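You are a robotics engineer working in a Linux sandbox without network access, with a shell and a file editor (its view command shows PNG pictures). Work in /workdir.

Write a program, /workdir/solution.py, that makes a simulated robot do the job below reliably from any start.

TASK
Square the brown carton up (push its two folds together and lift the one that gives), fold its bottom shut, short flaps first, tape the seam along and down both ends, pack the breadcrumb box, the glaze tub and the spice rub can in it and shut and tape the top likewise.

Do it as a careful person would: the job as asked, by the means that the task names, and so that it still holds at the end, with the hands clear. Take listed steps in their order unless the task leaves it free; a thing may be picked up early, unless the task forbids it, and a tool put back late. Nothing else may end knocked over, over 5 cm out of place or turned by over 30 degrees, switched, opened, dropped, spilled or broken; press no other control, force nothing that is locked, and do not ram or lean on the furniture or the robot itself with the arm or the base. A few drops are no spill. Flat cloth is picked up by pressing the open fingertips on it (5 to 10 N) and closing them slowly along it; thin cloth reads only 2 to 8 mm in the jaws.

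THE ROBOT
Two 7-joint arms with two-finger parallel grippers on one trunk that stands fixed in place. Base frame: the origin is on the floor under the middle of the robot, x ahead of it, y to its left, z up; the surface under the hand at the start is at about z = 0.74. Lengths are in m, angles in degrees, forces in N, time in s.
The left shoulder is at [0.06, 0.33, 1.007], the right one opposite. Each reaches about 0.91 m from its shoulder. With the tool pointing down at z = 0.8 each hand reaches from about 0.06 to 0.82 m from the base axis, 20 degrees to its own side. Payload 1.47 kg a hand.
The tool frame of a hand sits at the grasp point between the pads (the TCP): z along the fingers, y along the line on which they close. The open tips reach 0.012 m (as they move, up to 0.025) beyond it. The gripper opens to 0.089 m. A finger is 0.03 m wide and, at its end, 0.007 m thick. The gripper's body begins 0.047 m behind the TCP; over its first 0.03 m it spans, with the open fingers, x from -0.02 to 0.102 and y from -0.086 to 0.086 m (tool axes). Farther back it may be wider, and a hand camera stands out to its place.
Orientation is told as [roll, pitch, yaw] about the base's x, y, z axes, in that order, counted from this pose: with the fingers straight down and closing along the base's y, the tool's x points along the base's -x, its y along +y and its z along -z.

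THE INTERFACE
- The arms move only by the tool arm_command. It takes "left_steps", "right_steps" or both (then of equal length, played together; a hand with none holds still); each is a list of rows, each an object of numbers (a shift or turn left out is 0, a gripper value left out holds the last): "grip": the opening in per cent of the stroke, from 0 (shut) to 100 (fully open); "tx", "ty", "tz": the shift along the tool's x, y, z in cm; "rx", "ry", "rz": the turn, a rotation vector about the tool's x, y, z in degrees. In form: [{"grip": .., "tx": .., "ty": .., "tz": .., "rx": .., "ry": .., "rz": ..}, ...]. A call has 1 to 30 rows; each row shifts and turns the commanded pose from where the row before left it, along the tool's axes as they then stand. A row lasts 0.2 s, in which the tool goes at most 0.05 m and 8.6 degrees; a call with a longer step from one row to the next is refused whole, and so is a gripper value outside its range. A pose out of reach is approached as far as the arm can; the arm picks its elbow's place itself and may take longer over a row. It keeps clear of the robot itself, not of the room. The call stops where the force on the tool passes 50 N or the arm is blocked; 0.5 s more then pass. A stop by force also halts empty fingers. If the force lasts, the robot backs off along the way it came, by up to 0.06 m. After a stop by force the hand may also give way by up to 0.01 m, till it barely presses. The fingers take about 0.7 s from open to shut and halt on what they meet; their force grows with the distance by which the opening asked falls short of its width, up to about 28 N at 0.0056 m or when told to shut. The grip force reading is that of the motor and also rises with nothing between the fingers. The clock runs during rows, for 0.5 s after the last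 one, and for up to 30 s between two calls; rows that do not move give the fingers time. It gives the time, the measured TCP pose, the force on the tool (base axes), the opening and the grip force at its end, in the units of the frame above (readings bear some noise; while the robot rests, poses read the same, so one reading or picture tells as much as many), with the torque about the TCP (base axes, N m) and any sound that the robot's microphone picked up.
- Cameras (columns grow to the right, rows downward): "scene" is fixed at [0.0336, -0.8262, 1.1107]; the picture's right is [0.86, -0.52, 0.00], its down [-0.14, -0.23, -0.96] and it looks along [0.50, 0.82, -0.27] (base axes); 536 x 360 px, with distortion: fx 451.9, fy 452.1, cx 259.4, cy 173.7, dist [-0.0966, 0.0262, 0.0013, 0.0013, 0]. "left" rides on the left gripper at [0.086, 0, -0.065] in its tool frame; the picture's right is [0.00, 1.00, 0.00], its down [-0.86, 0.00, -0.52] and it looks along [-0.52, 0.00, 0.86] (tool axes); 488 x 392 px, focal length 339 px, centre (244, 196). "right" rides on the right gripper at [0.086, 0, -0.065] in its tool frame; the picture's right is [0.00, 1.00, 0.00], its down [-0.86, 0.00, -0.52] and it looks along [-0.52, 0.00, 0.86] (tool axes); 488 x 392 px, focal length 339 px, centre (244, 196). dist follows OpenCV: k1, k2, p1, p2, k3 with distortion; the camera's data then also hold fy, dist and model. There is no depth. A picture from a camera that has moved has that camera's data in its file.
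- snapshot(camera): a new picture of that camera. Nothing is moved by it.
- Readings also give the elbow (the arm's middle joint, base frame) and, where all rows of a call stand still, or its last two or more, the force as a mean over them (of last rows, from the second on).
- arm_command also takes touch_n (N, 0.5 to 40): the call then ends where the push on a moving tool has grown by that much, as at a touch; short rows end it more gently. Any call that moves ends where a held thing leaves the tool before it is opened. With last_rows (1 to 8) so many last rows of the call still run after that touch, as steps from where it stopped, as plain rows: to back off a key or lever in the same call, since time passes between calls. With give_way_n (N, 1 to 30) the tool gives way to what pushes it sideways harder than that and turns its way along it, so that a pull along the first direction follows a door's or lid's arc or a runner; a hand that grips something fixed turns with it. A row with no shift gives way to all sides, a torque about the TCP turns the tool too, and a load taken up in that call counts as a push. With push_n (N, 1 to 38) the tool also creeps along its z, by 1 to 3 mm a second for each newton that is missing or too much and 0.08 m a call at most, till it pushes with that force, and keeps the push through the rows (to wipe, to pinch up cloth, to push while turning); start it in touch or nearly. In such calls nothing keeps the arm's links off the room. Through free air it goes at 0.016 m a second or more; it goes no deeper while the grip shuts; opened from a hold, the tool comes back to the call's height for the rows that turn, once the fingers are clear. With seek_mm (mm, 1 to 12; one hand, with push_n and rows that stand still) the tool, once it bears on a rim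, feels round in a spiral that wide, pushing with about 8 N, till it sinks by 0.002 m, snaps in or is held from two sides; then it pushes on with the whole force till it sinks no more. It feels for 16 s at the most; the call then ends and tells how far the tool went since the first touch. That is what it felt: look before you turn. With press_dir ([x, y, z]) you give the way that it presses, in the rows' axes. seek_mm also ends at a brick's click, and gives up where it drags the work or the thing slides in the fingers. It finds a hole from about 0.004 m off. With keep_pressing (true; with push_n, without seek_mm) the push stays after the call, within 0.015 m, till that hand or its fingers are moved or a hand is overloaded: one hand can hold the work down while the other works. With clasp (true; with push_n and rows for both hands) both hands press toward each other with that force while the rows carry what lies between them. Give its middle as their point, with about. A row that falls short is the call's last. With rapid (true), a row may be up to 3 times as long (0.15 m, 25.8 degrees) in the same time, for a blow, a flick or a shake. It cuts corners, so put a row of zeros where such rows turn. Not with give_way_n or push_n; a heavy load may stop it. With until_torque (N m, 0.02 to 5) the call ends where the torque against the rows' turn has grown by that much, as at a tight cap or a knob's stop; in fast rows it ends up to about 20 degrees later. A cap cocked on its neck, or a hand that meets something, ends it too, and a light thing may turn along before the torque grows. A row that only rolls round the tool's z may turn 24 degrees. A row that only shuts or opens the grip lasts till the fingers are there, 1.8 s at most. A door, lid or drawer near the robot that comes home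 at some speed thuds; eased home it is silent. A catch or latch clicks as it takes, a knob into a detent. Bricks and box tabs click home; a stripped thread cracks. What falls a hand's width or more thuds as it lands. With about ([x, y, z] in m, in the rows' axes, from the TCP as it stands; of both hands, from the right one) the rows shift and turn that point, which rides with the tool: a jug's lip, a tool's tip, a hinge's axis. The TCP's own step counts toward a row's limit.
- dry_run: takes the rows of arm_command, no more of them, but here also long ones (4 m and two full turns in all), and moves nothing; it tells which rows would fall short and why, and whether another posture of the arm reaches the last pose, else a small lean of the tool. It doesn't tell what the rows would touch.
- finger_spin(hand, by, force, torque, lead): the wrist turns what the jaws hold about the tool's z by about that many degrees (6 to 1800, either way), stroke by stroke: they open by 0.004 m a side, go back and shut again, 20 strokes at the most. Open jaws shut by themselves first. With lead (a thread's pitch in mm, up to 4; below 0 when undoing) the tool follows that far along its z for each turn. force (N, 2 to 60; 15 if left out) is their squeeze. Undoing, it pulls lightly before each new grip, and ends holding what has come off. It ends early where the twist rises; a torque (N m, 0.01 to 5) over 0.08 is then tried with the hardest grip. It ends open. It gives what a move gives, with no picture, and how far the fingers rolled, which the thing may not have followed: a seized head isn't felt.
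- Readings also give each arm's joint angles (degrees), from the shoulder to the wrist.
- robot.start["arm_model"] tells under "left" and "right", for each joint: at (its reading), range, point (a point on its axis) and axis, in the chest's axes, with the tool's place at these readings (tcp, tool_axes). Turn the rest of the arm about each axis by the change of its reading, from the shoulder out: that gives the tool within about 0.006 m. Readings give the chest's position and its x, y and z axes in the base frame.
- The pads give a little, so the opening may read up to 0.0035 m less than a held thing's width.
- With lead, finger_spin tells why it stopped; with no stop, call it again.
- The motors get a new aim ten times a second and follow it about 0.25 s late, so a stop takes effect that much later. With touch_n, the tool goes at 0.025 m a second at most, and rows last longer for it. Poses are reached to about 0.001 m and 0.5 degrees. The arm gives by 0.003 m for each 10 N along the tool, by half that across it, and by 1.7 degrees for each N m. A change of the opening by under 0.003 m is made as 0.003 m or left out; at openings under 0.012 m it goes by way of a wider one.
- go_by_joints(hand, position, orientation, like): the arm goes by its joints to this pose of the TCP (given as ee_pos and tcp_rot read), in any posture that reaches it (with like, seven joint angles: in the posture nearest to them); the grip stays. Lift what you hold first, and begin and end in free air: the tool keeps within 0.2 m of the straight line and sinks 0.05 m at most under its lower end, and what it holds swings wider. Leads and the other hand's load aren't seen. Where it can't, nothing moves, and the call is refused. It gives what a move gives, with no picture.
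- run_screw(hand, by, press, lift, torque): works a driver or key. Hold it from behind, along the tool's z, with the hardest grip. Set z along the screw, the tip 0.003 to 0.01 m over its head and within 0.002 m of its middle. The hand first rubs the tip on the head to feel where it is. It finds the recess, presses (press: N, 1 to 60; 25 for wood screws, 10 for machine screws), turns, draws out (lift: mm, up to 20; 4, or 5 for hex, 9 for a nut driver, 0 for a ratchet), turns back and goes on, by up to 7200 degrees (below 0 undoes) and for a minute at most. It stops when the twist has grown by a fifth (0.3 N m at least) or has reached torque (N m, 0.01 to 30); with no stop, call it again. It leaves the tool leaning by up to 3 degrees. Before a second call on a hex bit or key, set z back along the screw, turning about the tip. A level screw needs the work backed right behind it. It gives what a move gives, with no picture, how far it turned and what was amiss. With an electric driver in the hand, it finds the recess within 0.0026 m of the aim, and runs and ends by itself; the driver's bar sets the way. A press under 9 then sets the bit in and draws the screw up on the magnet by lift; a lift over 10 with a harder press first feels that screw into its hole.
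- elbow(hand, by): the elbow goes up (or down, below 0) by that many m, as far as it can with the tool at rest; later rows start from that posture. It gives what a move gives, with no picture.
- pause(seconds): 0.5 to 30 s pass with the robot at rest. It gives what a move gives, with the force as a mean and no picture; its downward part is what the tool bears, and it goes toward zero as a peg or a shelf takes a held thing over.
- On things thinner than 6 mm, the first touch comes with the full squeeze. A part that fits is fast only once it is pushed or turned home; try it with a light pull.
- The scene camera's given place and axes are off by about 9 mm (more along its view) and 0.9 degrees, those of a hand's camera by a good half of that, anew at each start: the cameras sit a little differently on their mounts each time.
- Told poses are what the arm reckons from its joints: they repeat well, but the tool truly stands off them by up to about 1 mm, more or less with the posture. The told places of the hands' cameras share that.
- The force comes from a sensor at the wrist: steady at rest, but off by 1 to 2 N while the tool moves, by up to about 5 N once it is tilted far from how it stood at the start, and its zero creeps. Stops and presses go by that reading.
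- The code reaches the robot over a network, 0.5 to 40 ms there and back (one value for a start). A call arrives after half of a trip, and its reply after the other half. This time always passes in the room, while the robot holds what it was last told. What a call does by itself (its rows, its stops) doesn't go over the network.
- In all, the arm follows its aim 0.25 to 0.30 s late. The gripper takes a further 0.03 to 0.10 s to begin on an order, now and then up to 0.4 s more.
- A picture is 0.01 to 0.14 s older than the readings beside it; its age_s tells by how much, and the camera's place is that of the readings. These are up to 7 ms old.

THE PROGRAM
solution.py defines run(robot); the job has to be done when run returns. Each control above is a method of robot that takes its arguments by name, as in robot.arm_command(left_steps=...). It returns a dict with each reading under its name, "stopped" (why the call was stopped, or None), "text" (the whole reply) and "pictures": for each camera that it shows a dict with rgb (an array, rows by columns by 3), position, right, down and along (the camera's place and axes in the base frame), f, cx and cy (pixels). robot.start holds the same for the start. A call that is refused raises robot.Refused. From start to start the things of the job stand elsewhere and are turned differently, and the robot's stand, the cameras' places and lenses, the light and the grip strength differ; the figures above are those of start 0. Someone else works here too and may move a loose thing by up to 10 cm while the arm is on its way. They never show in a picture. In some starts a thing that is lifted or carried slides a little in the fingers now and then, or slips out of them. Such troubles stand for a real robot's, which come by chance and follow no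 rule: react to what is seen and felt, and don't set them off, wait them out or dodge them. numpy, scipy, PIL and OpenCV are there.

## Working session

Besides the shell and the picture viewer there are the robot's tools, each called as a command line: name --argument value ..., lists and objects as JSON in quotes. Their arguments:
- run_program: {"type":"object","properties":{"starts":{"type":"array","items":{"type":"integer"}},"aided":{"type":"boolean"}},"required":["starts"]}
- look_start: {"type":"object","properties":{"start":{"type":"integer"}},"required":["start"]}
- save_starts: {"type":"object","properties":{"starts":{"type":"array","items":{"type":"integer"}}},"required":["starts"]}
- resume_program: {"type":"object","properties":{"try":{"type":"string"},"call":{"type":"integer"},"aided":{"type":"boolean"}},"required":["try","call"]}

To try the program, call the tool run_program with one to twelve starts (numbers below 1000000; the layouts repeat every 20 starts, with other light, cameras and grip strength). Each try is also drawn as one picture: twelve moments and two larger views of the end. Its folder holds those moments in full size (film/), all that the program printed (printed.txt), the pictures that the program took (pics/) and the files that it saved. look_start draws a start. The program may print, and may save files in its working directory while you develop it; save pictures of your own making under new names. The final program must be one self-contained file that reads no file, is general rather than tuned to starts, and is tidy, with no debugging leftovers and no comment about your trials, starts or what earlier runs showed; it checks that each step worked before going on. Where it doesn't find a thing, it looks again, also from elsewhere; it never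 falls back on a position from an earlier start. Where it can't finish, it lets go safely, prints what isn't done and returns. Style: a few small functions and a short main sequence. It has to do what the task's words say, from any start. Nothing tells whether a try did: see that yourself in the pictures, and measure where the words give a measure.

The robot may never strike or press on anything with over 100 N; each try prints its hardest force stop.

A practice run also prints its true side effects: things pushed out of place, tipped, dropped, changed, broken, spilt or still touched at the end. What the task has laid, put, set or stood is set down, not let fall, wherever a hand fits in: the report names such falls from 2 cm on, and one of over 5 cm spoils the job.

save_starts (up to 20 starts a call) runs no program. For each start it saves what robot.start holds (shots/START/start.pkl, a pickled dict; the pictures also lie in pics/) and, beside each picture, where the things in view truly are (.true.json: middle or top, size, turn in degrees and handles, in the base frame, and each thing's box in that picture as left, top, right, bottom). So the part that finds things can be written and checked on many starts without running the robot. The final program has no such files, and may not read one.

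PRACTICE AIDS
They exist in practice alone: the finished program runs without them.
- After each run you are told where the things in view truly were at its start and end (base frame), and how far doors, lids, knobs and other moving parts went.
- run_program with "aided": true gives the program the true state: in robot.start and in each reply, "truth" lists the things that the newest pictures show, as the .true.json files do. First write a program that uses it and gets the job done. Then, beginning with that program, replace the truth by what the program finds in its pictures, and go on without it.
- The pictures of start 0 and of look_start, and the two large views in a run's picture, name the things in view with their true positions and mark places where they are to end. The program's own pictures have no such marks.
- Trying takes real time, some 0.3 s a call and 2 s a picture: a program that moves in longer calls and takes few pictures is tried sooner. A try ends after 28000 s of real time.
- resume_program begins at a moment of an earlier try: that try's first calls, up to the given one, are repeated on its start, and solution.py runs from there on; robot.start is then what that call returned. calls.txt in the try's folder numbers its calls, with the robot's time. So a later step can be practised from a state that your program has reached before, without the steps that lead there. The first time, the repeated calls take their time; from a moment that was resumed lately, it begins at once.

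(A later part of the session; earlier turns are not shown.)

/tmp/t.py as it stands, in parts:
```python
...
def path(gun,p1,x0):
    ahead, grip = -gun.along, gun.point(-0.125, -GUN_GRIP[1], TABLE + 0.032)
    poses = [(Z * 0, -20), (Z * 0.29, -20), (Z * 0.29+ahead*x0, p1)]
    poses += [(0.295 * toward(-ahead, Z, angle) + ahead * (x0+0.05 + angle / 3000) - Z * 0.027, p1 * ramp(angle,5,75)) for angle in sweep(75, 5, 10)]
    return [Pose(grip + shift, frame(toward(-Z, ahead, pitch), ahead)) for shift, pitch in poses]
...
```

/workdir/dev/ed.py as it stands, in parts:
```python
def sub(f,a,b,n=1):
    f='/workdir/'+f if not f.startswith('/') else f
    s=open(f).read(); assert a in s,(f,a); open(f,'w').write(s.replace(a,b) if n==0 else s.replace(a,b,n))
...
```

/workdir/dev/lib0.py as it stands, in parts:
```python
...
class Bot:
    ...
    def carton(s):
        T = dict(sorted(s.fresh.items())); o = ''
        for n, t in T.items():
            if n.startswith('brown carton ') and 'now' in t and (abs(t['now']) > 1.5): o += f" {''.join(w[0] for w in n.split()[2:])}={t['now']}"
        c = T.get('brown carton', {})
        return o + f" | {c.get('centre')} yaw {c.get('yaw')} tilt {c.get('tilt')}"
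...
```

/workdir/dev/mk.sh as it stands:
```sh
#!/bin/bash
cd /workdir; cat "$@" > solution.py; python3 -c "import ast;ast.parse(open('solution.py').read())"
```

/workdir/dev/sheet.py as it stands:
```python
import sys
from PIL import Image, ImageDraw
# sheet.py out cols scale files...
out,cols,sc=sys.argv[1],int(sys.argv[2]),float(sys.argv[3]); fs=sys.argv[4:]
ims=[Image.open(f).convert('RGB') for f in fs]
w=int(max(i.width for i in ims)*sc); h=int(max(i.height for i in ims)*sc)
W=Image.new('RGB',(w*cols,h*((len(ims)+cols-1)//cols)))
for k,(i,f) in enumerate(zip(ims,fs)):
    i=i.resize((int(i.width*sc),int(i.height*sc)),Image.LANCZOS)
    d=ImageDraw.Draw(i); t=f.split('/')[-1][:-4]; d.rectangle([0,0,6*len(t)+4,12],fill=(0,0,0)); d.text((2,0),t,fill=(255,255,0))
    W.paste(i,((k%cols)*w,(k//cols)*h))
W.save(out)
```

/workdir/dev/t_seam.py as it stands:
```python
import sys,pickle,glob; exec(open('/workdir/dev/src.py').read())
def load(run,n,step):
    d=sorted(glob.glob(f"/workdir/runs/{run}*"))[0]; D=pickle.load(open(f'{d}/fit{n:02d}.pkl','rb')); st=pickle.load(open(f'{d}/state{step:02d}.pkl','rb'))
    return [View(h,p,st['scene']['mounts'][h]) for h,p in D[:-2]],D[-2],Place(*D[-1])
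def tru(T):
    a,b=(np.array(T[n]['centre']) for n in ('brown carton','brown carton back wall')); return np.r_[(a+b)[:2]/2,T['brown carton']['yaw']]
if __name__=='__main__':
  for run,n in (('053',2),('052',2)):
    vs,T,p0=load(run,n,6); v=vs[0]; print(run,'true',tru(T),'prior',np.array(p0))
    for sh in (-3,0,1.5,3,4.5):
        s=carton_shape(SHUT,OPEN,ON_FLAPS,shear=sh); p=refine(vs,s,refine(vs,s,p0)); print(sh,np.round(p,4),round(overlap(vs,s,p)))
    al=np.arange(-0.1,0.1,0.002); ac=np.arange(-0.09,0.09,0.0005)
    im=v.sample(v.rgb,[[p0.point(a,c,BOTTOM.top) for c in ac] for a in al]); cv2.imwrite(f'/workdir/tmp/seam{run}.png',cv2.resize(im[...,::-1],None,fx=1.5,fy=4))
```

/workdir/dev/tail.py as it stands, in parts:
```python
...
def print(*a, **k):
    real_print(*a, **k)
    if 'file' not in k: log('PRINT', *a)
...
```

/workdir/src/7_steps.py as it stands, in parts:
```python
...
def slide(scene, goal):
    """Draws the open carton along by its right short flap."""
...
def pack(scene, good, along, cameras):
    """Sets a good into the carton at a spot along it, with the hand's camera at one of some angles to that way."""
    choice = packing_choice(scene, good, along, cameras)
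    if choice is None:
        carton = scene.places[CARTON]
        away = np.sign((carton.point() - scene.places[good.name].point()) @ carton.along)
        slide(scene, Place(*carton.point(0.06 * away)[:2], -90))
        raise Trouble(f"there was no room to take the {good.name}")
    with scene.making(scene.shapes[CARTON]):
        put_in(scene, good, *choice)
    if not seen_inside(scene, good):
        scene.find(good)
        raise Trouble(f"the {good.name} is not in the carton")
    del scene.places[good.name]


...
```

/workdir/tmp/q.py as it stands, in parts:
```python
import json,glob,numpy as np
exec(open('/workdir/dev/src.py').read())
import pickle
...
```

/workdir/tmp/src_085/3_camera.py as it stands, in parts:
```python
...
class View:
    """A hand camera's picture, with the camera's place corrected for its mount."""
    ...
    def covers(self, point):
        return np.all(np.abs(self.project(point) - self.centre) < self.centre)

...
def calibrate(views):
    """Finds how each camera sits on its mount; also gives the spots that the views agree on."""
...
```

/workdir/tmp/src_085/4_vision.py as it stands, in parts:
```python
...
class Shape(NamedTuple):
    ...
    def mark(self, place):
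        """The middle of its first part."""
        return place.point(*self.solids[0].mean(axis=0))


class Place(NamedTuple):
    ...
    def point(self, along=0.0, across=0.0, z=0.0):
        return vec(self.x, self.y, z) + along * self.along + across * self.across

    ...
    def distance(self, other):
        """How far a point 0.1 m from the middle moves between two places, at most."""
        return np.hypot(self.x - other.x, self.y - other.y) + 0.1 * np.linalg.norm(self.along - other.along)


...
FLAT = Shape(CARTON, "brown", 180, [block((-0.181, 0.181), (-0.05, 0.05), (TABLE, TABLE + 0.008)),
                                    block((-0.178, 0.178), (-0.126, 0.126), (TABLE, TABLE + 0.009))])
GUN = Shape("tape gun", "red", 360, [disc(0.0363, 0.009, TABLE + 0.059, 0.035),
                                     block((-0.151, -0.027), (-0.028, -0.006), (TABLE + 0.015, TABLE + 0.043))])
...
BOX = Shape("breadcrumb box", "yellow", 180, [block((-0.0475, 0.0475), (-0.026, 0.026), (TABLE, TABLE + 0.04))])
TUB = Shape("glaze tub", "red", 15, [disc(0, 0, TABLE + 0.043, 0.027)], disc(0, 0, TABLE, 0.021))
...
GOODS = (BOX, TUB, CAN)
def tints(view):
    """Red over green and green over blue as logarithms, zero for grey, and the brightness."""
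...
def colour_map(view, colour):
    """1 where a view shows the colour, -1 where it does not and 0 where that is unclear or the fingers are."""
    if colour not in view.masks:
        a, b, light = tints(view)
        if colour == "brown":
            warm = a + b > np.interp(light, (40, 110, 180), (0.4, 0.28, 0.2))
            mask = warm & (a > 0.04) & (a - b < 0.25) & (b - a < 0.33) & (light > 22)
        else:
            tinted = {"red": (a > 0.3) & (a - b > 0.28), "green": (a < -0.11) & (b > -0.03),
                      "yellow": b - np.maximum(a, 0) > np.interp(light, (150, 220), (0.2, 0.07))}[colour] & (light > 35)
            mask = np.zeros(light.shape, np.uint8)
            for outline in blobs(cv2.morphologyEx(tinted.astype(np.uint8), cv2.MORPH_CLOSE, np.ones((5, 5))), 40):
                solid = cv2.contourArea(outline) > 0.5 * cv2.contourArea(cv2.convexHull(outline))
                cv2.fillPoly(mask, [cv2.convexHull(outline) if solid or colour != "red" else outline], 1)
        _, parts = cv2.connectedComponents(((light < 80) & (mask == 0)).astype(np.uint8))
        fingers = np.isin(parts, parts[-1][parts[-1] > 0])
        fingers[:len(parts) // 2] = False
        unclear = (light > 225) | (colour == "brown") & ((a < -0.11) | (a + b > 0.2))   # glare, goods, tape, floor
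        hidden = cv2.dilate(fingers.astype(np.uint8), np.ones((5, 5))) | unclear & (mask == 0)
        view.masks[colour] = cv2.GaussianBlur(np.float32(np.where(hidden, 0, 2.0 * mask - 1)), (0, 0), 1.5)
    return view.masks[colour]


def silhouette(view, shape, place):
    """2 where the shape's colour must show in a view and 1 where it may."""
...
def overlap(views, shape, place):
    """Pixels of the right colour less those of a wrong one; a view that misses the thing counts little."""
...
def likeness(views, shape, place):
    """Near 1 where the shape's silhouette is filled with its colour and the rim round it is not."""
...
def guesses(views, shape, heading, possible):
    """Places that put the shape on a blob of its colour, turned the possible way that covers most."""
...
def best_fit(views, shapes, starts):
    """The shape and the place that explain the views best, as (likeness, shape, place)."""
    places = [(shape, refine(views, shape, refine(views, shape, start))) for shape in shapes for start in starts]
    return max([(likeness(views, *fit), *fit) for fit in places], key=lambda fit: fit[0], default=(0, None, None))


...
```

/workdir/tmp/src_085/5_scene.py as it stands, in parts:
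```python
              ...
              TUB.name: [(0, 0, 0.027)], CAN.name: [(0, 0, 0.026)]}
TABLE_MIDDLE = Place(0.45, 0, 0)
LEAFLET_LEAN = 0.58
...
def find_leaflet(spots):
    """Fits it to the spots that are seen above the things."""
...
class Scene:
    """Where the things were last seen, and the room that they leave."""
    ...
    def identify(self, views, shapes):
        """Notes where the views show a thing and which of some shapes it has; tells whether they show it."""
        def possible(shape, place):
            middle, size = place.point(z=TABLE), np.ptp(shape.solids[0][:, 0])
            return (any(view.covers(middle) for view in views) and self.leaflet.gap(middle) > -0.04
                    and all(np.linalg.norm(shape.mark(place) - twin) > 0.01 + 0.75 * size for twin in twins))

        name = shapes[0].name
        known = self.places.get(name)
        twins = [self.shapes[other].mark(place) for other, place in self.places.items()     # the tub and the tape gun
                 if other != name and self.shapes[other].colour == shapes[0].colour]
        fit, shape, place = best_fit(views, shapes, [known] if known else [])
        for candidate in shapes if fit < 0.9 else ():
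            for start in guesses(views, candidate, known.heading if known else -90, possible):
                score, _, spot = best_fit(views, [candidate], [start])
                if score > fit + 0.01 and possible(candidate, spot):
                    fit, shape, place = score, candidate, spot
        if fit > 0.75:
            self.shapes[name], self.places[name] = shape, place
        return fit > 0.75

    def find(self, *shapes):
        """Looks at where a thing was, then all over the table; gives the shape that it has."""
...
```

```bash
cd /workdir; cat src/1_base.py src/3_camera.py; ls dev; sed -n 525,552p runs/085_start88/calls.txt | cut -c1-220; cat runs/085_start88/pics/537_left.json
```

```text
"""Squares a flat carton, tapes its bottom, packs three goods in it and tapes its top."""
import itertools
from collections import Counter
from contextlib import contextmanager, suppress
from typing import NamedTuple

import cv2
import numpy as np
from scipy.optimize import least_squares, minimize
from scipy.spatial.transform import Rotation

X, Y, Z = np.eye(3)
HANDS = ("left", "right")
SIDE = {"left": 1, "right": -1}
TOOL_DOWN = np.diag([-1.0, 1.0, -1.0])
TABLE = 0.74
CRUISE = 1.08           # height at which the hands pass over everything
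TIP = 0.0244            # reach of the shut fingertips beyond the TCP
FINGER = 0.015          # half the width of a finger
STROKE = 0.089
ATTEMPTS = 5


class Trouble(Exception):
    """A step did not work out."""


# ---------------------------------------------------------------- geometry

def vec(*values):
    return np.array(values, float)


def unit(v):
    return v / np.linalg.norm(v)


def turn(axis, degrees):
    return Rotation.from_rotvec(unit(axis) * degrees, degrees=True).as_matrix()


def toward(a, b, degrees):
    """The direction a, swung by an angle toward the direction b across it."""
    return a * np.cos(np.radians(degrees)) + b * np.sin(np.radians(degrees))


def frame(z, x):
    """Tool axes with the fingers along z and the camera on the side of x."""
    z = unit(z)
    x = unit(x - z * (x @ z))
    return np.column_stack([x, np.cross(z, x), z])


def ramp(value, start, end):
    return float(np.clip((value - start) / (end - start), 0, 1))


class Pose(NamedTuple):
    p: np.ndarray
    R: np.ndarray

    def moved(self, shift):
        return Pose(self.p + shift, self.R)

    def at_height(self, z):
        return Pose(vec(*self.p[:2], z), self.R)

    def turn_to(self, other):
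        return Rotation.from_matrix(self.R.T @ other.R).as_rotvec(degrees=True)

    def blend(self, other, k):
        part = Rotation.from_rotvec(self.turn_to(other) * k, degrees=True).as_matrix()
        return Pose(self.p + (other.p - self.p) * k, self.R @ part)

    def steps_to(self, other, step, degrees=8):
        return max(1, int(np.ceil(max(np.linalg.norm(other.p - self.p) / step,
                                      np.linalg.norm(self.turn_to(other)) / degrees))))

    def line_to(self, other, count):
        return [self.blend(other, (i + 1) / count) for i in range(count)]


def backed(pose, distance):
    return pose.moved(-distance * pose.R[:, 2])


def tool_at(point, R, offset):
    """The pose that puts a point given in the tool frame at a place."""
    return Pose(point - R @ offset, R)


# ---------------------------------------------------------------- cameras

CAMERA_PLACE = vec(0.086, 0, -0.065)
CAMERA_AXES = np.column_stack([Y, unit(vec(-0.8566, 0, -0.516)), unit(vec(-0.516, 0, 0.8566))])


def eye_pose(eye, target, heading):
    """The tool pose whose camera looks from eye at target, the picture's top toward a heading."""
    along, up = unit(target - eye), toward(X, Y, heading)
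    down = -unit(up - along * (up @ along))
    return tool_at(eye, np.column_stack([np.cross(down, along), down, along]) @ CAMERA_AXES.T, CAMERA_PLACE)


class View:
    """A hand camera's picture, with the camera's place corrected for its mount."""

    def __init__(self, hand, picture, mount):
        self.hand, self.picture = hand, picture
        self.rgb = np.asarray(picture["rgb"])
        self.f, self.centre = picture["f"], vec(picture["cx"], picture["cy"])
        self.masks = {}
        self.remount(mount)

    def remount(self, mount):
        told = np.array([self.picture[key] for key in ("right", "down", "along")])
        self.position = self.picture["position"] + mount[:3] @ told
        self.axes = Rotation.from_rotvec(mount[3:]).as_matrix().T @ told

    def project(self, points):
        local = (points - self.position) @ self.axes.T
        return self.f * local[..., :2] / np.maximum(local[..., 2:], 0.02) + self.centre - 0.5

    def covers(self, point):
        return np.all(np.abs(self.project(point) - self.centre) < self.centre)

    def sample(self, layer, grid):
        """The values of a layer of this picture at a grid of points in the room."""
        pixels = self.project(np.array(grid)).astype(np.float32)
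        return cv2.remap(layer, pixels, None, cv2.INTER_LINEAR, borderMode=cv2.BORDER_REPLICATE)

    def rays(self, pixels):
        flat = (np.asarray(pixels) + 0.5 - self.centre) / self.f
        return np.column_stack([flat, np.ones(len(flat))]) @ self.axes

    def on_level(self, pixels, z):
        rays = self.rays(pixels)
        return self.position + rays * ((z - self.position[2]) / np.minimum(rays[:, 2], -0.05))[:, None]


def match_features(views):
    """Pixels that show the same spot, for every pair of views."""
    sift, matcher = cv2.SIFT_create(contrastThreshold=0.02), cv2.BFMatcher()
    found = []
    for view in views:
        grey = cv2.cvtColor(view.rgb, cv2.COLOR_RGB2GRAY)
        points, marks = sift.detectAndCompute(cv2.normalize(grey, None, 0, 255, cv2.NORM_MINMAX), None)
        if len(points) > 10:
            found.append((view, np.array([point.pt for point in points]) - 0.25, marks))
    pairs = []
    for (a, spots_a, marks_a), (b, spots_b, marks_b) in itertools.combinations(found, 2):
        good = [m for m, n in matcher.knnMatch(marks_a, marks_b, k=2) if m.distance < 0.75 * n.distance]
        if len(good) > 8 and np.linalg.norm(a.position - b.position) > 0.04:
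            pairs.append((a, b, spots_a[[m.queryIdx for m in good]], spots_b[[m.trainIdx for m in good]]))
    return pairs


def triangulate(a, b, pixels_a, pixels_b):
    """Where the rays of two views meet, and by how many pixels they miss each other."""
    u, v, base = a.rays(pixels_a), b.rays(pixels_b), b.position - a.position
    normal = np.cross(u, v)
    size = np.maximum(np.linalg.norm(normal, axis=1), 1e-6)
    s = np.sum(np.cross(base, v) * normal, axis=1) / size ** 2
    t = np.sum(np.cross(base, u) * normal, axis=1) / size ** 2
    miss = a.f * (normal @ base) / size / np.hypot(s, t)
    return (a.position + u * s[:, None] + b.position + v * t[:, None]) / 2, miss


def calibrate(views):
    """Finds how each camera sits on its mount; also gives the spots that the views agree on."""
    spread = np.tile([0.005, 0.005, 0.012, 0.01, 0.01, 0.01], 2)

    def misses(values, pairs):
        for view in views:
            view.remount((values * spread).reshape(2, 6)[HANDS.index(view.hand)])
        return np.concatenate([triangulate(*pair)[1] / 0.3 for pair in pairs] + [values])

    def sound(pair, limit):
        points, miss = triangulate(*pair)
        keep = (np.abs(miss) < limit) & (points[:, 2] > TABLE - 0.06) & (points[:, 2] < TABLE + 0.3)
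        return (*pair[:2], pair[2][keep], pair[3][keep])

    values, pairs = np.zeros(12), match_features(views)
    for limit in (25, 4, 1.2):
        kept = [sound(pair, limit) for pair in pairs]
        values = least_squares(misses, values, args=(kept,), loss="soft_l1").x
        misses(values, kept)
    for hand in HANDS:
        if sum(len(pair[2]) for pair in kept if hand in (pair[0].hand, pair[1].hand)) < 40:
            raise Trouble(f"the {hand} camera saw too little to be calibrated")
    return dict(zip(HANDS, (values * spread).reshape(2, 6))), np.vstack([triangulate(*pair)[0] for pair in kept])

cal_test.py
cam.py
col_test.py
crop.py
d.sh
e1.py
e10.py
e11.py
e12.py
e13.py
e14.py
e15.py
e16.py
e17.py
e18.py
e2.py
e3.py
e4.py
e5.py
e6.py
e7.py
e8.py
e9.py
ed.py
fake.py
fit_test.py
fold.py
go.py
gun.py
insp.py
kin.py
last.sh
layouts.py
lg.sh
lib0.py
mk.sh
plan0.py
rl.py
s.sh
scan1.py
scan2.py
scan3.py
scan4.py
scan5.py
scan6.py
scan7.py
scan8.py
scanlib.py
sheet.py
src.py
sum.sh
t_cmp.py
t_col.py
t_fetch.py
t_fits.py
t_gun.py
t_like.py
t_mask.py
t_post.py
t_roll.py
t_seam.py
t_set.py
t_survey.py
t_table.py
t_var.py
t_wrist.py
tail.py
tl.py
x1.py
x2.py
x3.py
x4.py
x5.py
x6.py
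x7.py
525 994.9 s arm_command
526 999.0 s go_by_joints
527 999.0 s snapshot
528 1000.4 s arm_command
529 1002.9 s go_by_joints
530 1003.0 s snapshot
531 1005.7 s arm_command
532 1009.7 s go_by_joints
533 1012.5 s go_by_joints
534 1014.5 s arm_command
535 1014.5 s snapshot
536 1015.5 s arm_command
537 1015.5 s snapshot
538 1017.0 s arm_command
539 1018.1 s arm_command
540 1019.6 s arm_command
541 1020.4 s arm_command
542 1021.5 s arm_command
543 1022.7 s arm_command
544 1025.0 s arm_command
545 1029.2 s go_by_joints
546 1029.2 s snapshot
547 1030.8 s arm_command
548 1033.3 s go_by_joints
549 1033.3 s snapshot
550 1036.2 s arm_command
551 1040.3 s go_by_joints
552 1043.0 s go_by_joints
{"position": [0.4199, 0.162, 1.2506], "right": [0.0008, -0.9992, 0.0421], "down": [-0.9973, -0.0039, -0.0728], "along": [0.0729, -0.0419, -0.9965], "f": 339.0, "cx": 244.0, "cy": 196.0, "age_s": 0.022}
```

```bash
cd /workdir; cat dev/t_survey.py | head -50; cat dev/src.py; ls runs/085_start88/pics | grep png | head -16; ls runs/085_start88/pics | grep png | sed -n '95,125p'
```

```text
import pickle
from PIL import Image
def eye_pose(eye, target, up):
    along = unit(target - eye); down = -unit(up - along * (up @ along))
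    mount = np.column_stack([Y, unit(vec(-0.8566, 0, -0.516)), unit(vec(-0.516, 0, 0.8566))])
    return tool_at(eye, np.column_stack([np.cross(down, along), down, along]) @ mount.T, vec(0.086, 0, -0.065))
SURVEY = {"left": [((0.45, 0.12, 1.25), (0.62, -0.05), -80), ((0.42, 0.16, 1.25), (0.46, 0.14), 0), ((0.45, 0.22, 1.2), (0.58, -0.08), 60)],
          "right": [((0.45, -0.26, 1.25), (0.62, -0.15), 80), ((0.42, -0.30, 1.25), (0.46, -0.28), 0), ((0.45, -0.36, 1.2), (0.58, -0.1), -60)]}
def run(robot):
    H = Hands(robot); out = [(h, robot.start['pictures'][h]) for h in HANDS]; T = {t['name']: t for t in robot.start['truth']}
    def snap(h):
        r = robot.snapshot(camera=h); out.append((h, r['pictures'][h])); T.update({t['name']: t for t in r['truth']})
        poses.append(H.pose(h))
    poses = [H.pose(h) for h in HANDS]
    H.withdraw()
    for h in HANDS:
        for eye, target, up in SURVEY[h]:
            P = eye_pose(vec(*eye), vec(*target, TABLE), toward(X, Y, up))
            H.swing(h, [P]); print(h, P.p.round(3), H.joints(h), H.reading['t']); snap(h)
        H.withdraw()
    pickle.dump((out, [tuple(p) for p in poses], T), open('survey.pkl', 'wb'))
    if abs(T['brown carton']['centre'][0] - .43) < .002 and abs(T['brown carton']['yaw'] + 90) < .5:
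        out.clear(); poses.clear()
        H.swing('right', [Pose(vec(.45, -.25, 1.1), frame(-Z, Y))])
        H.swing('left', [eye_pose(vec(.45, .03, 1.25), vec(.45, -.25, 1.13), Z)])
        for g in (0, 62, 100):
            H.grip('right', g); snap('left'); poses.append(H.pose('right')); print(H.width('right'))
        pickle.dump((out, [tuple(p) for p in poses]), open('profile.pkl', 'wb'))
import sys,glob,pickle,warnings; warnings.simplefilter('ignore')
sys.path.insert(0,'/workdir/dev')
for f in sorted(glob.glob('/workdir/src/*.py')): exec(compile(open(f).read(),f,'exec'))
np.set_printoptions(precision=3,suppress=True,linewidth=200)
START=pickle.load(open('/workdir/shots/0/start.pkl','rb'))
000_left.png
000_right.png
000_scene.png
005_left.png
008_left.png
011_left.png
013_left.png
017_right.png
021_right.png
023_right.png
030_left.png
031_right.png
033_left.png
034_right.png
052_left.png
055_right.png
367_left.png
369_left.png
378_left.png
381_right.png
383_right.png
385_right.png
388_right.png
438_left.png
441_right.png
446_left.png
447_right.png
449_left.png
450_right.png
460_left.png
463_right.png
469_right.png
471_right.png
480_left.png
483_right.png
489_left.png
490_right.png
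492_left.png
493_right.png
504_left.png
507_right.png
512_left.png
514_left.png
519_left.png
522_right.png
525_left.png
528_left.png
```

```bash
cd /workdir; cat > dev/t88.py <<'EOF'
exec(open('/workdir/dev/src.py').read())
import json,os
from PIL import Image
D='/workdir/runs/085_start88/pics/'
def load(n,mounts=None,D=D):
    h=n.split('_')[1]; j=json.load(open(D+n+'.json')); j={k:(np.array(v) if isinstance(v,list) else v) for k,v in j.items()}
    j['rgb']=np.array(Image.open(D+n+'.png').convert('RGB'))
    return View(h,j,np.zeros(6) if mounts is None else mounts[h])
sc=Scene(None)
views=[load(n) for n in '005_left 000_left 000_right 008_left 011_left 013_left 017_right 021_right 023_right'.split()]
sc.mounts,spots=calibrate(views); sc.leaflet=find_leaflet(spots)
for s in (FLAT,GUN,*GOODS): print(s.name, sc.identify(views,[s]), sc.places.get(s.name))
print(sc.leaflet)
L=lambda t:[load(n,sc.mounts) for n in t.split()]
def rep(vs):
    for g in guesses(vs,BOX,-90,lambda s,p:True):
        f,_,p=best_fit(vs,[BOX],[g]); print('   ',round(f,3),np.round(p,3), [round(likeness([v],BOX,p),2) for v in vs], round(overlap(vs,BOX,p)))
for t in ('528_left 530_right','534_left 537_left 539_left 541_right 544_right 546_right','534_left 537_left 539_left','541_right 544_right 546_right'):
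    vs=L(t); print(t); rep(vs); k=dict(sc.places); print(sc.identify(vs,[BOX]), sc.places[BOX.name]); sc.places=k
vs=L('525_left 528_left 530_right 534_left 537_left 539_left 541_right 544_right 546_right')
ims=[]
for i,v in enumerate(vs):
    m=colour_map(v,'yellow'); im=v.rgb.copy(); im[m>0.5]=(255,0,255); im[np.abs(m)<0.3]//=2; Image.fromarray(im).save(f'/workdir/tmp/m{i}.png')
EOF
python3 dev/t88.py; python3 dev/sheet.py tmp/a.png 3 1 tmp/m[0-8].png
```

```text
carton True Place(x=np.float64(0.3864866207473783), y=np.float64(-0.10054896526320582), heading=np.float64(-67.12783867728585))
tape gun True Place(x=np.float64(0.4818981247787701), y=np.float64(-0.4521793706716964), heading=np.float64(15.447497908786122))
breadcrumb box True Place(x=np.float64(0.49508500086185114), y=np.float64(0.1706210695468612), heading=np.float64(-14.891036422164351))
glaze tub True Place(x=np.float64(0.5082309760577202), y=np.float64(0.2889709958294164), heading=np.float64(-97.5))
spice rub can True Place(x=np.float64(0.375566709194851), y=np.float64(0.23674023318652043), heading=np.float64(-97.5))
Leaflet(line=array([0.024, 0.617]), ends=(np.float64(-0.2404260740548674), np.float64(0.22705989827010395)))
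528_left 530_right
    0.582 [  0.473   0.119 -43.23 ] [np.float32(0.11), np.float32(0.91)] 1627
    0.361 [  0.369   0.253 -75.331] [np.float32(0.33), np.float32(0.65)] 31
    0.587 [  0.472   0.119 -45.397] [np.float32(0.12), np.float32(0.91)] 1640
False Place(x=np.float64(0.49508500086185114), y=np.float64(0.1706210695468612), heading=np.float64(-14.891036422164351))
534_left 537_left 539_left 541_right 544_right 546_right
    0.711 [  0.473   0.118 -45.044] [np.float32(0.75), np.float32(0.68), np.float32(0.51), np.float32(0.92), np.float32(0.26), np.float32(0.3)] 5224
    0.23 [  0.537  -0.47  -54.471] [np.float32(0.71), np.float32(0.0), np.float32(0.67), np.float32(0.0), np.float32(-0.01), np.float32(0.04)] 590
    0.311 [   0.379    0.248 -134.228] [np.float32(0.0), np.float32(0.32), np.float32(0.0), np.float32(0.12), np.float32(0.0), np.float32(0.0)] -123
    0.233 [  0.537  -0.471 -55.483] [np.float32(0.72), np.float32(0.0), np.float32(0.67), np.float32(0.0), np.float32(-0.01), np.float32(0.05)] 594
    0.712 [  0.472   0.118 -46.13 ] [np.float32(0.75), np.float32(0.67), np.float32(0.52), np.float32(0.92), np.float32(0.26), np.float32(0.3)] 5248
False Place(x=np.float64(0.49508500086185114), y=np.float64(0.1706210695468612), heading=np.float64(-14.891036422164351))
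534_left 537_left 539_left
    0.658 [  0.472   0.118 -47.317] [np.float32(0.74), np.float32(0.67), np.float32(0.53)] 2798
    0.765 [  0.534  -0.464 -53.241] [np.float32(0.71), np.float32(0.0), np.float32(0.7)] 1010
    0.319 [   0.373    0.239 -134.957] [np.float32(0.0), np.float32(0.32), np.float32(0.0)] -111
    0.778 [  0.534  -0.463 -48.35 ] [np.float32(0.73), np.float32(0.0), np.float32(0.71)] 1024
    0.661 [  0.472   0.118 -46.418] [np.float32(0.74), np.float32(0.68), np.float32(0.52)] 2826
True Place(x=np.float64(0.532764803517989), y=np.float64(-0.4649312832450515), heading=np.float64(-47.75587306852958))
541_right 544_right 546_right
    0.817 [  0.472   0.119 -45.526] [np.float32(0.93), np.float32(0.26), np.float32(0.3)] 2440
True Place(x=np.float64(0.4727447598822813), y=np.float64(0.11920162271908483), heading=np.float64(-43.85138563698983))
```

View /workdir/tmp/a.png

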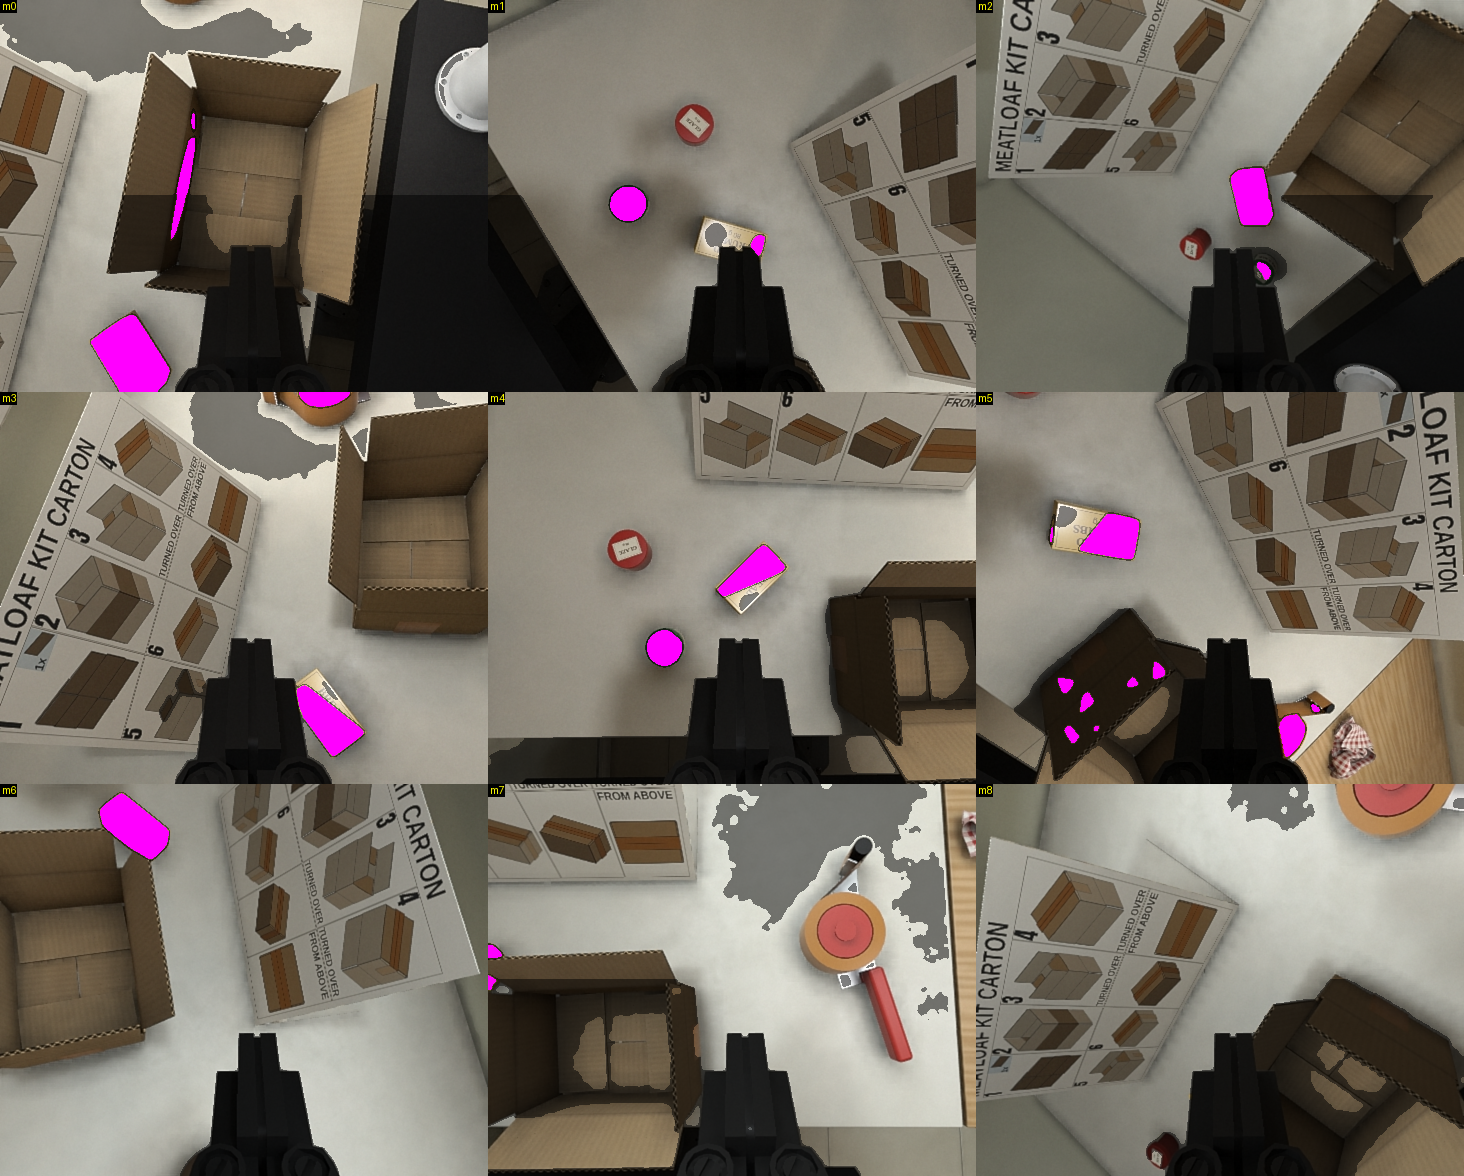

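```bash
cd /workdir; cat > dev/t88b.py <<'EOF'
exec(open('/workdir/dev/t88.py').read().split("def rep")[0])
P=Place(0.4727,0.119,-45)
for v in L('528_left 534_left 537_left 539_left 530_right'):
    a,b,l=tints(v); m=silhouette(v,BOX,P)==2; m=cv2.erode(m.astype(np.uint8),np.ones((5,5)))>0
    c=colour_map(v,'yellow'); bad=m&(c<-0.5)
    ring=(cv2.dilate(m.astype(np.uint8),np.ones((31,31)))>0)&~(cv2.dilate(m.astype(np.uint8),np.ones((15,15)))>0)&(l>80)
    q=lambda x:np.percentile(x,[5,25,50,75,95]).round(2) if len(x) else None
    print(m.sum(),bad.sum(),'a',q(a[bad]),'b',q(b[bad]),'l',q(l[bad]))
    print('     ring a',q(a[ring]),'b',q(b[ring]),'l',q(l[ring]))
EOF
python3 dev/t88b.py; cat dev/t_like.py | head -40; ls shots | wc -l; ls runs | wc -l; nproc; cat dev/ed.py
```

```text
carton True Place(x=np.float64(0.3864866207473783), y=np.float64(-0.10054896526320582), heading=np.float64(-67.12783867728585))
tape gun True Place(x=np.float64(0.4818981247787701), y=np.float64(-0.4521793706716964), heading=np.float64(15.447497908786122))
breadcrumb box True Place(x=np.float64(0.49508500086185114), y=np.float64(0.1706210695468612), heading=np.float64(-14.891036422164351))
glaze tub True Place(x=np.float64(0.5082309760577202), y=np.float64(0.2889709958294164), heading=np.float64(-97.5))
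spice rub can True Place(x=np.float64(0.375566709194851), y=np.float64(0.23674023318652043), heading=np.float64(-97.5))
Leaflet(line=array([0.024, 0.617]), ends=(np.float64(-0.2404260740548674), np.float64(0.22705989827010395)))
2173 913 a [0.   0.02 0.04 0.06 0.08] b [-0.03  0.02  0.07  0.14  0.23] l [132.29 164.86 179.09 198.16 219.08]
     ring a [-0.02 -0.02 -0.02 -0.01  0.03] b [-0.04 -0.03 -0.02 -0.01  0.04] l [ 87.61 126.66 142.39 152.83 157.85]
2826 367 a [0.01 0.03 0.05 0.06 0.07] b [-0.01  0.05  0.11  0.15  0.19] l [181.84 195.62 203.94 211.95 221.6 ]
     ring a [-0.02 -0.02 -0.01 -0.01  0.  ] b [-0.03 -0.02 -0.02 -0.01  0.01] l [112.82 128.74 144.78 155.4  169.05]
2104 292 a [0.01 0.03 0.04 0.05 0.07] b [-0.    0.05  0.07  0.11  0.16] l [174.31 194.23 204.19 214.2  223.19]
     ring a [-0.03 -0.02 -0.02 -0.01 -0.01] b [-0.04 -0.03 -0.03 -0.02 -0.02] l [131.74 147.58 156.95 164.37 170.9 ]
3617 1286 a [0.02 0.04 0.06 0.07 0.09] b [0.03 0.08 0.13 0.16 0.23] l [110.12 166.   182.46 196.08 217.96]
     ring a [-0.02 -0.02 -0.02 -0.01 -0.  ] b [-0.03 -0.02 -0.01 -0.01  0.  ] l [106.8  135.52 145.17 153.24 158.19]
1803 0 a None b None l None
     ring a [-0.02 -0.01 -0.    0.01  0.02] b [-0.03 -0.02 -0.02  0.01  0.03] l [ 84.66 100.04 123.55 140.27 146.06]
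import sys,re; src=open('/workdir/dev/t_seam.py').read().split("if __name__")[0]; exec(src)
W={1:(LYING,FLAT),2:(BOTTOM.shape(),LYING),3:(BOTTOM.shape(SET),BOTTOM.shape()),4:(BOTTOM.shape(SET),),5:(BOTTOM.shape(SET,ROOF),BOTTOM.shape(SET)),6:(BOTTOM.shape(*SHUT),BOTTOM.shape(SET,ROOF)),
8:(ON_END,BOTTOM.shape(*SHUT)),9:(TOP.shape(),ON_END),10:(TOP.shape(0,SPREAD),TOP.shape()),11:(TOP.shape(0,SPREAD),),12:(TOP.shape(0,SPREAD),),13:(TOP.shape(0,SPREAD),),15:(TOP.shape(SET),TOP.shape()),16:(TOP.shape(SET),),17:(TOP.shape(SET,ROOF),TOP.shape(SET)),18:(TOP.shape(*SHUT),TOP.shape(SET,ROOF))}
for run in sys.argv[1:]:
    d=glob.glob(f'/workdir/runs/{run}*')[0]; step=0; last={}
    for l in open(d+'/log.txt'):
        if l.startswith('===='): step=int(l.split()[1])
        m=re.match(r'\s+FIT#(\d+) (\S*find\S*) carton\[\d/(\d)\] (\S+) \[([^\]]*)\]',l)
        if m and step in W and (m[3]=='2' or step==10): last[step]=(int(m[1]),float(m[4]),Place(*map(float,m[5].split())))
    o=run
    for step,(n,old,p) in last.items():
        vs,T,p0=load(run,n,step); F=[best_fit(vs,[s],[p0]) for s in W[step]]
        o+=f' {step}:{old*100:.0f}>'+'/'.join(f'{f[0]*100:.0f}' for f in F)+(f' d{F[0][2].distance(p)*1000:.0f}' if F[0][2].distance(p)>.0015 else '')
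    print(o,flush=True)
20
184
2
def sub(f,a,b,n=1):
    f='/workdir/'+f if not f.startswith('/') else f
    s=open(f).read(); assert a in s,(f,a); open(f,'w').write(s.replace(a,b) if n==0 else s.replace(a,b,n))
B,A,C,V,S,P,T,M=[f'src/{n}.py' for n in '1_base 2_arms 3_camera 4_vision 5_scene 6_paths 7_steps 8_main'.split()]
```

```bash
cd /workdir; cp -r src tmp/src_before88; python3 - <<'EOF'
exec(open('dev/ed.py').read())
sub(V,'''        unclear = (light > 225) | (colour == "brown") & ((a < -0.11) | (a + b > 0.2))   # glare, goods, tape, floor
''','''        unclear = (light > 225) | (colour == "brown") & ((a < -0.11) | (a + b > 0.2))   # glare, goods, tape, floor
        unclear |= (colour == "yellow") & (light > 160) & (a < 0.12) & (a + b > 0.06)   # paled by a sheen
''')
sub(S,'''        twins = [self.shapes[other].mark(place) for other, place in self.places.items()     # the tub and the tape gun
                 if other != name and self.shapes[other].colour == shapes[0].colour]
''','''        twins = [self.shapes[other].mark(place) for other, place in self.places.items()
                 if (name, other) in LOOK_ALIKES]
''')
sub(S,'''TABLE_MIDDLE =''','''LOOK_ALIKES = {(TUB.name, GUN.name), (GUN.name, TUB.name), (BOX.name, GUN.name)}    # the red hub, the yellowish roll
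TABLE_MIDDLE =''')
sub(T,'''        slide(scene, Place(*carton.point(0.06 * away)[:2], -90))
''','''        slide(scene, Place(*carton.point(0.06 * away)[:2], -90))
        scene.find(good)
''')
EOF
diff -r src tmp/src_before88; python3 dev/t88.py
cat > dev/t_reg.py <<'EOF'
import sys,glob,json,os,warnings; warnings.simplefilter('ignore')
import numpy as np
from PIL import Image
def env(d):
    g={}
    for f in sorted(glob.glob(d+'/*.py')): exec(compile(open(f).read(),f,'exec'),g)
    return g
OLD,NEW=env('/workdir/tmp/src_before88'),env('/workdir/src')
def load(g,f,mounts=None):
    h=f[:-4].split('_')[-1]; j=json.load(open(f[:-4]+'.json')); j={k:(np.array(v) if isinstance(v,list) else v) for k,v in j.items()}
    j['rgb']=np.array(Image.open(f).convert('RGB'))
    return g['View'](h,j,np.zeros(6) if mounts is None else mounts[h])
for d in sys.argv[1:]:
    fs=sorted(f for f in glob.glob(d+'/pics/*.png') if 'scene' not in f)
    sv=[f for f in fs if int(os.path.basename(f)[:3])<=26][:9]
    vs=[load(OLD,f) for f in sv]; mounts,spots=OLD['calibrate'](vs); out=os.path.basename(d); P=[]
    for g in (OLD,NEW):
        sc=g['Scene'](None); sc.mounts=mounts; sc.leaflet=g['find_leaflet'](spots); vs=[load(g,f,mounts) for f in sv]
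        for s in (g['GUN'],*g['GOODS']): sc.identify(vs,[s])
        B=g['BOX']; p=sc.places[B.name]; P.append(sc.places)
        out+=f" | {g['likeness'](vs,B,p):.2f}"
        close=[v for v in (load(g,f,mounts) for f in fs[len(fs)//2:]) if np.linalg.norm(v.position-p.point(z=0.78))<0.25 and v.covers(p.point(z=0.78))][:2]
        for v in close:
            f,_,q=g['best_fit']([v],[B],[p]); out+=f" {f:.2f}/{q.distance(p)*1000:.1f}"
    print(out,'| diff',[round(P[0][k].distance(P[1][k])*1000,1) for k in P[0]],flush=True)
EOF
(OMP_NUM_THREADS=1 python3 dev/t_reg.py runs/085_* > tmp/r1.txt 2>&1 & OMP_NUM_THREADS=1 python3 dev/t_reg.py runs/081_* > tmp/r2.txt 2>&1; wait); cat tmp/r1.txt tmp/r2.txt
```

```text
diff -r src/4_vision.py tmp/src_before88/4_vision.py
127d126
<         unclear |= (colour == "yellow") & (light > 160) & (a < 0.12) & (a + b > 0.06)   # paled by a sheen
diff -r src/5_scene.py tmp/src_before88/5_scene.py
11d10
< LOOK_ALIKES = {(TUB.name, GUN.name), (GUN.name, TUB.name), (BOX.name, GUN.name)}    # the red hub, the yellowish roll
99,100c98,99
<         twins = [self.shapes[other].mark(place) for other, place in self.places.items()
<                  if (name, other) in LOOK_ALIKES]
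---
>         twins = [self.shapes[other].mark(place) for other, place in self.places.items()     # the tub and the tape gun
>                  if other != name and self.shapes[other].colour == shapes[0].colour]
diff -r src/7_steps.py tmp/src_before88/7_steps.py
337d336
<         scene.find(good)
carton True Place(x=np.float64(0.3864866207473783), y=np.float64(-0.10054896526320582), heading=np.float64(-67.12783867728585))
tape gun True Place(x=np.float64(0.4818981247787701), y=np.float64(-0.4521793706716964), heading=np.float64(15.447497908786122))
breadcrumb box True Place(x=np.float64(0.49521179352798633), y=np.float64(0.17027984993468803), heading=np.float64(-13.331339694229872))
glaze tub True Place(x=np.float64(0.5082309760577202), y=np.float64(0.2889709958294164), heading=np.float64(-97.5))
spice rub can True Place(x=np.float64(0.375566709194851), y=np.float64(0.23674023318652043), heading=np.float64(-97.5))
Leaflet(line=array([0.024, 0.617]), ends=(np.float64(-0.2404260740548674), np.float64(0.22705989827010395)))
528_left 530_right
    0.692 [  0.472   0.119 -44.626] [np.float32(0.2), np.float32(0.91)] 1699
    0.361 [  0.369   0.253 -75.331] [np.float32(0.33), np.float32(0.65)] 31
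    0.689 [  0.472   0.119 -45.392] [np.float32(0.2), np.float32(0.91)] 1702
False Place(x=np.float64(0.49521179352798633), y=np.float64(0.17027984993468803), heading=np.float64(-13.331339694229872))
534_left 537_left 539_left 541_right 544_right 546_right
    0.841 [  0.472   0.118 -46.242] [np.float32(0.88), np.float32(0.81), np.float32(0.74), np.float32(0.92), np.float32(0.26), np.float32(0.31)] 7158
    0.234 [  0.536  -0.47  -53.442] [np.float32(0.72), np.float32(0.0), np.float32(0.69), np.float32(0.0), np.float32(-0.01), np.float32(0.03)] 630
    0.311 [   0.379    0.248 -134.228] [np.float32(0.0), np.float32(0.32), np.float32(0.0), np.float32(0.12), np.float32(0.0), np.float32(0.0)] -123
    0.233 [  0.538  -0.472 -57.952] [np.float32(0.69), np.float32(0.0), np.float32(0.67), np.float32(0.0), np.float32(-0.01), np.float32(0.08)] 624
    0.841 [  0.472   0.118 -46.318] [np.float32(0.88), np.float32(0.81), np.float32(0.74), np.float32(0.92), np.float32(0.26), np.float32(0.31)] 7153
True Place(x=np.float64(0.4721814889391709), y=np.float64(0.11782684420967421), heading=np.float64(-46.7591761262049))
534_left 537_left 539_left
    0.84 [  0.472   0.117 -44.928] [np.float32(0.86), np.float32(0.82), np.float32(0.75)] 4717
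    0.766 [  0.533  -0.466 -52.802] [np.float32(0.69), np.float32(0.0), np.float32(0.73)] 1032
    0.319 [   0.373    0.239 -134.957] [np.float32(0.0), np.float32(0.32), np.float32(0.0)] -111
    0.762 [  0.535  -0.467 -55.128] [np.float32(0.7), np.float32(0.0), np.float32(0.71)] 1024
    0.839 [  0.472   0.117 -47.15 ] [np.float32(0.87), np.float32(0.8), np.float32(0.75)] 4719
True Place(x=np.float64(0.47189800163360796), y=np.float64(0.1169710232893788), heading=np.float64(-45.26485160701102))
541_right 544_right 546_right
    0.817 [  0.472   0.119 -45.526] [np.float32(0.93), np.float32(0.26), np.float32(0.3)] 2440
True Place(x=np.float64(0.4726097344942892), y=np.float64(0.11893224251464748), heading=np.float64(-43.94932962169835))
085_start84 | 0.96 0.98/1.9 0.98/1.7 | 0.96 0.98/1.7 0.98/1.7 | diff [np.float64(0.0), np.float64(0.0), np.float64(0.0), np.float64(0.0)]
085_start85 | 0.97 0.98/1.2 0.98/1.6 | 0.97 0.98/1.4 0.98/1.5 | diff [np.float64(0.0), np.float64(0.6), np.float64(0.0), np.float64(0.0)]
085_start86 | 0.95 0.98/2.1 0.98/2.7 | 0.95 0.98/2.2 0.98/2.1 | diff [np.float64(0.0), np.float64(0.7), np.float64(0.0), np.float64(0.0)]
085_start87 | 0.96 0.97/1.8 0.95/1.6 | 0.97 0.98/1.8 0.97/1.8 | diff [np.float64(0.0), np.float64(0.6), np.float64(0.0), np.float64(0.0)]
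085_start88 | 0.95 0.98/2.2 0.98/2.6 | 0.96 0.98/2.4 0.98/2.6 | diff [np.float64(0.0), np.float64(0.0), np.float64(0.0), np.float64(0.0)]
085_start89 | 0.97 0.98/2.0 0.98/2.1 | 0.97 0.98/1.3 0.98/1.8 | diff [np.float64(0.0), np.float64(0.7), np.float64(0.0), np.float64(0.0)]
085_start90 | 0.97 0.97/2.0 0.94/3.5 | 0.97 0.98/1.8 0.95/3.3 | diff [np.float64(0.0), np.float64(0.0), np.float64(0.0), np.float64(0.0)]
085_start91 | 0.96 0.98/2.8 0.88/3.3 | 0.96 0.98/3.2 0.88/3.2 | diff [np.float64(0.0), np.float64(0.2), np.float64(0.0), np.float64(0.0)]
085_start92 | 0.94 0.98/1.2 0.98/0.7 | 0.96 0.98/1.9 0.98/0.8 | diff [np.float64(0.0), np.float64(0.7), np.float64(0.0), np.float64(0.0)]
085_start93 | 0.96 0.98/1.6 0.98/3.0 | 0.97 0.98/3.5 0.98/3.9 | diff [np.float64(0.0), np.float64(1.0), np.float64(0.0), np.float64(0.0)]
085_start94 | 0.96 0.98/2.8 0.98/1.8 | 0.96 0.98/2.2 0.98/1.6 | diff [np.float64(0.0), np.float64(0.5), np.float64(0.0), np.float64(0.0)]
085_start95 | 0.97 0.89/1.9 0.84/2.2 | 0.97 0.90/1.3 0.85/1.2 | diff [np.float64(0.0), np.float64(0.6), np.float64(0.0), np.float64(0.0)]
081_start72 | 0.81 0.97/2.3 0.98/2.9 | 0.85 0.97/1.9 0.98/2.6 | diff [np.float64(0.0), np.float64(0.3), np.float64(0.0), np.float64(0.0)]
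081_start73 | 0.95 0.98/1.7 0.98/1.9 | 0.96 0.98/1.7 0.98/1.9 | diff [np.float64(0.0), np.float64(0.6), np.float64(0.0), np.float64(0.0)]
081_start74 | 0.80 0.97/1.5 0.97/1.1 | 0.88 0.97/1.7 0.97/1.6 | diff [np.float64(0.0), np.float64(0.6), np.float64(0.0), np.float64(0.0)]
081_start75 | 0.97 0.91/2.0 0.86/1.5 | 0.97 0.97/2.3 0.86/1.4 | diff [np.float64(0.0), np.float64(0.5), np.float64(0.0), np.float64(0.0)]
081_start76 | 0.85 | 0.85 | diff [np.float64(0.0), np.float64(0.0), np.float64(0.0), np.float64(0.0)]
081_start77 | 0.96 0.97/2.1 0.98/2.5 | 0.96 0.97/2.1 0.98/2.3 | diff [np.float64(0.0), np.float64(0.5), np.float64(0.0), np.float64(0.0)]
081_start78 | 0.97 0.97/1.3 0.98/1.8 | 0.97 0.97/1.2 0.98/1.9 | diff [np.float64(0.0), np.float64(0.3), np.float64(0.0), np.float64(0.0)]
081_start79 | 0.92 0.98/1.4 0.00/104.1 | 0.92 0.98/1.4 0.00/104.1 | diff [np.float64(0.0), np.float64(0.0), np.float64(0.0), np.float64(0.0)]
081_start80 | 0.96 0.97/2.3 0.86/1.3 | 0.96 0.97/1.9 0.86/1.5 | diff [np.float64(0.0), np.float64(0.2), np.float64(0.0), np.float64(0.0)]
081_start81 | 0.95 0.98/2.0 0.98/2.2 | 0.96 0.98/2.4 0.98/2.1 | diff [np.float64(0.0), np.float64(0.7), np.float64(0.0), np.float64(0.0)]
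081_start82 | 0.97 0.98/2.7 0.98/3.0 | 0.97 0.98/2.2 0.98/2.8 | diff [np.float64(0.0), np.float64(0.2), np.float64(0.0), np.float64(0.0)]
081_start83 | 0.97 0.98/1.3 0.98/2.1 | 0.97 0.98/1.3 0.98/2.1 | diff [np.float64(0.0), np.float64(0.0), np.float64(0.0), np.float64(0.0)]
```

```bash
cd /workdir; dev/mk.sh src/*.py; python3 -c "
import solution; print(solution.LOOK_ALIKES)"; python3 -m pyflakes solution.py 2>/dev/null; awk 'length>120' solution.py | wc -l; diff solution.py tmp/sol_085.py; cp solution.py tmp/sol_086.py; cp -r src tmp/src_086
```

```text
{('breadcrumb box', 'tape gun'), ('glaze tub', 'tape gun'), ('tape gun', 'glaze tub')}
0
617d616
<         unclear |= (colour == "yellow") & (light > 160) & (a < 0.12) & (a + b > 0.06)   # paled by a sheen
711d709
< LOOK_ALIKES = {(TUB.name, GUN.name), (GUN.name, TUB.name), (BOX.name, GUN.name)}    # the red hub, the yellowish roll
799,800c797,798
<         twins = [self.shapes[other].mark(place) for other, place in self.places.items()
<                  if (name, other) in LOOK_ALIKES]
---
>         twins = [self.shapes[other].mark(place) for other, place in self.places.items()     # the tub and the tape gun
>                  if other != name and self.shapes[other].colour == shapes[0].colour]
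1451d1448
<         scene.find(good)
```

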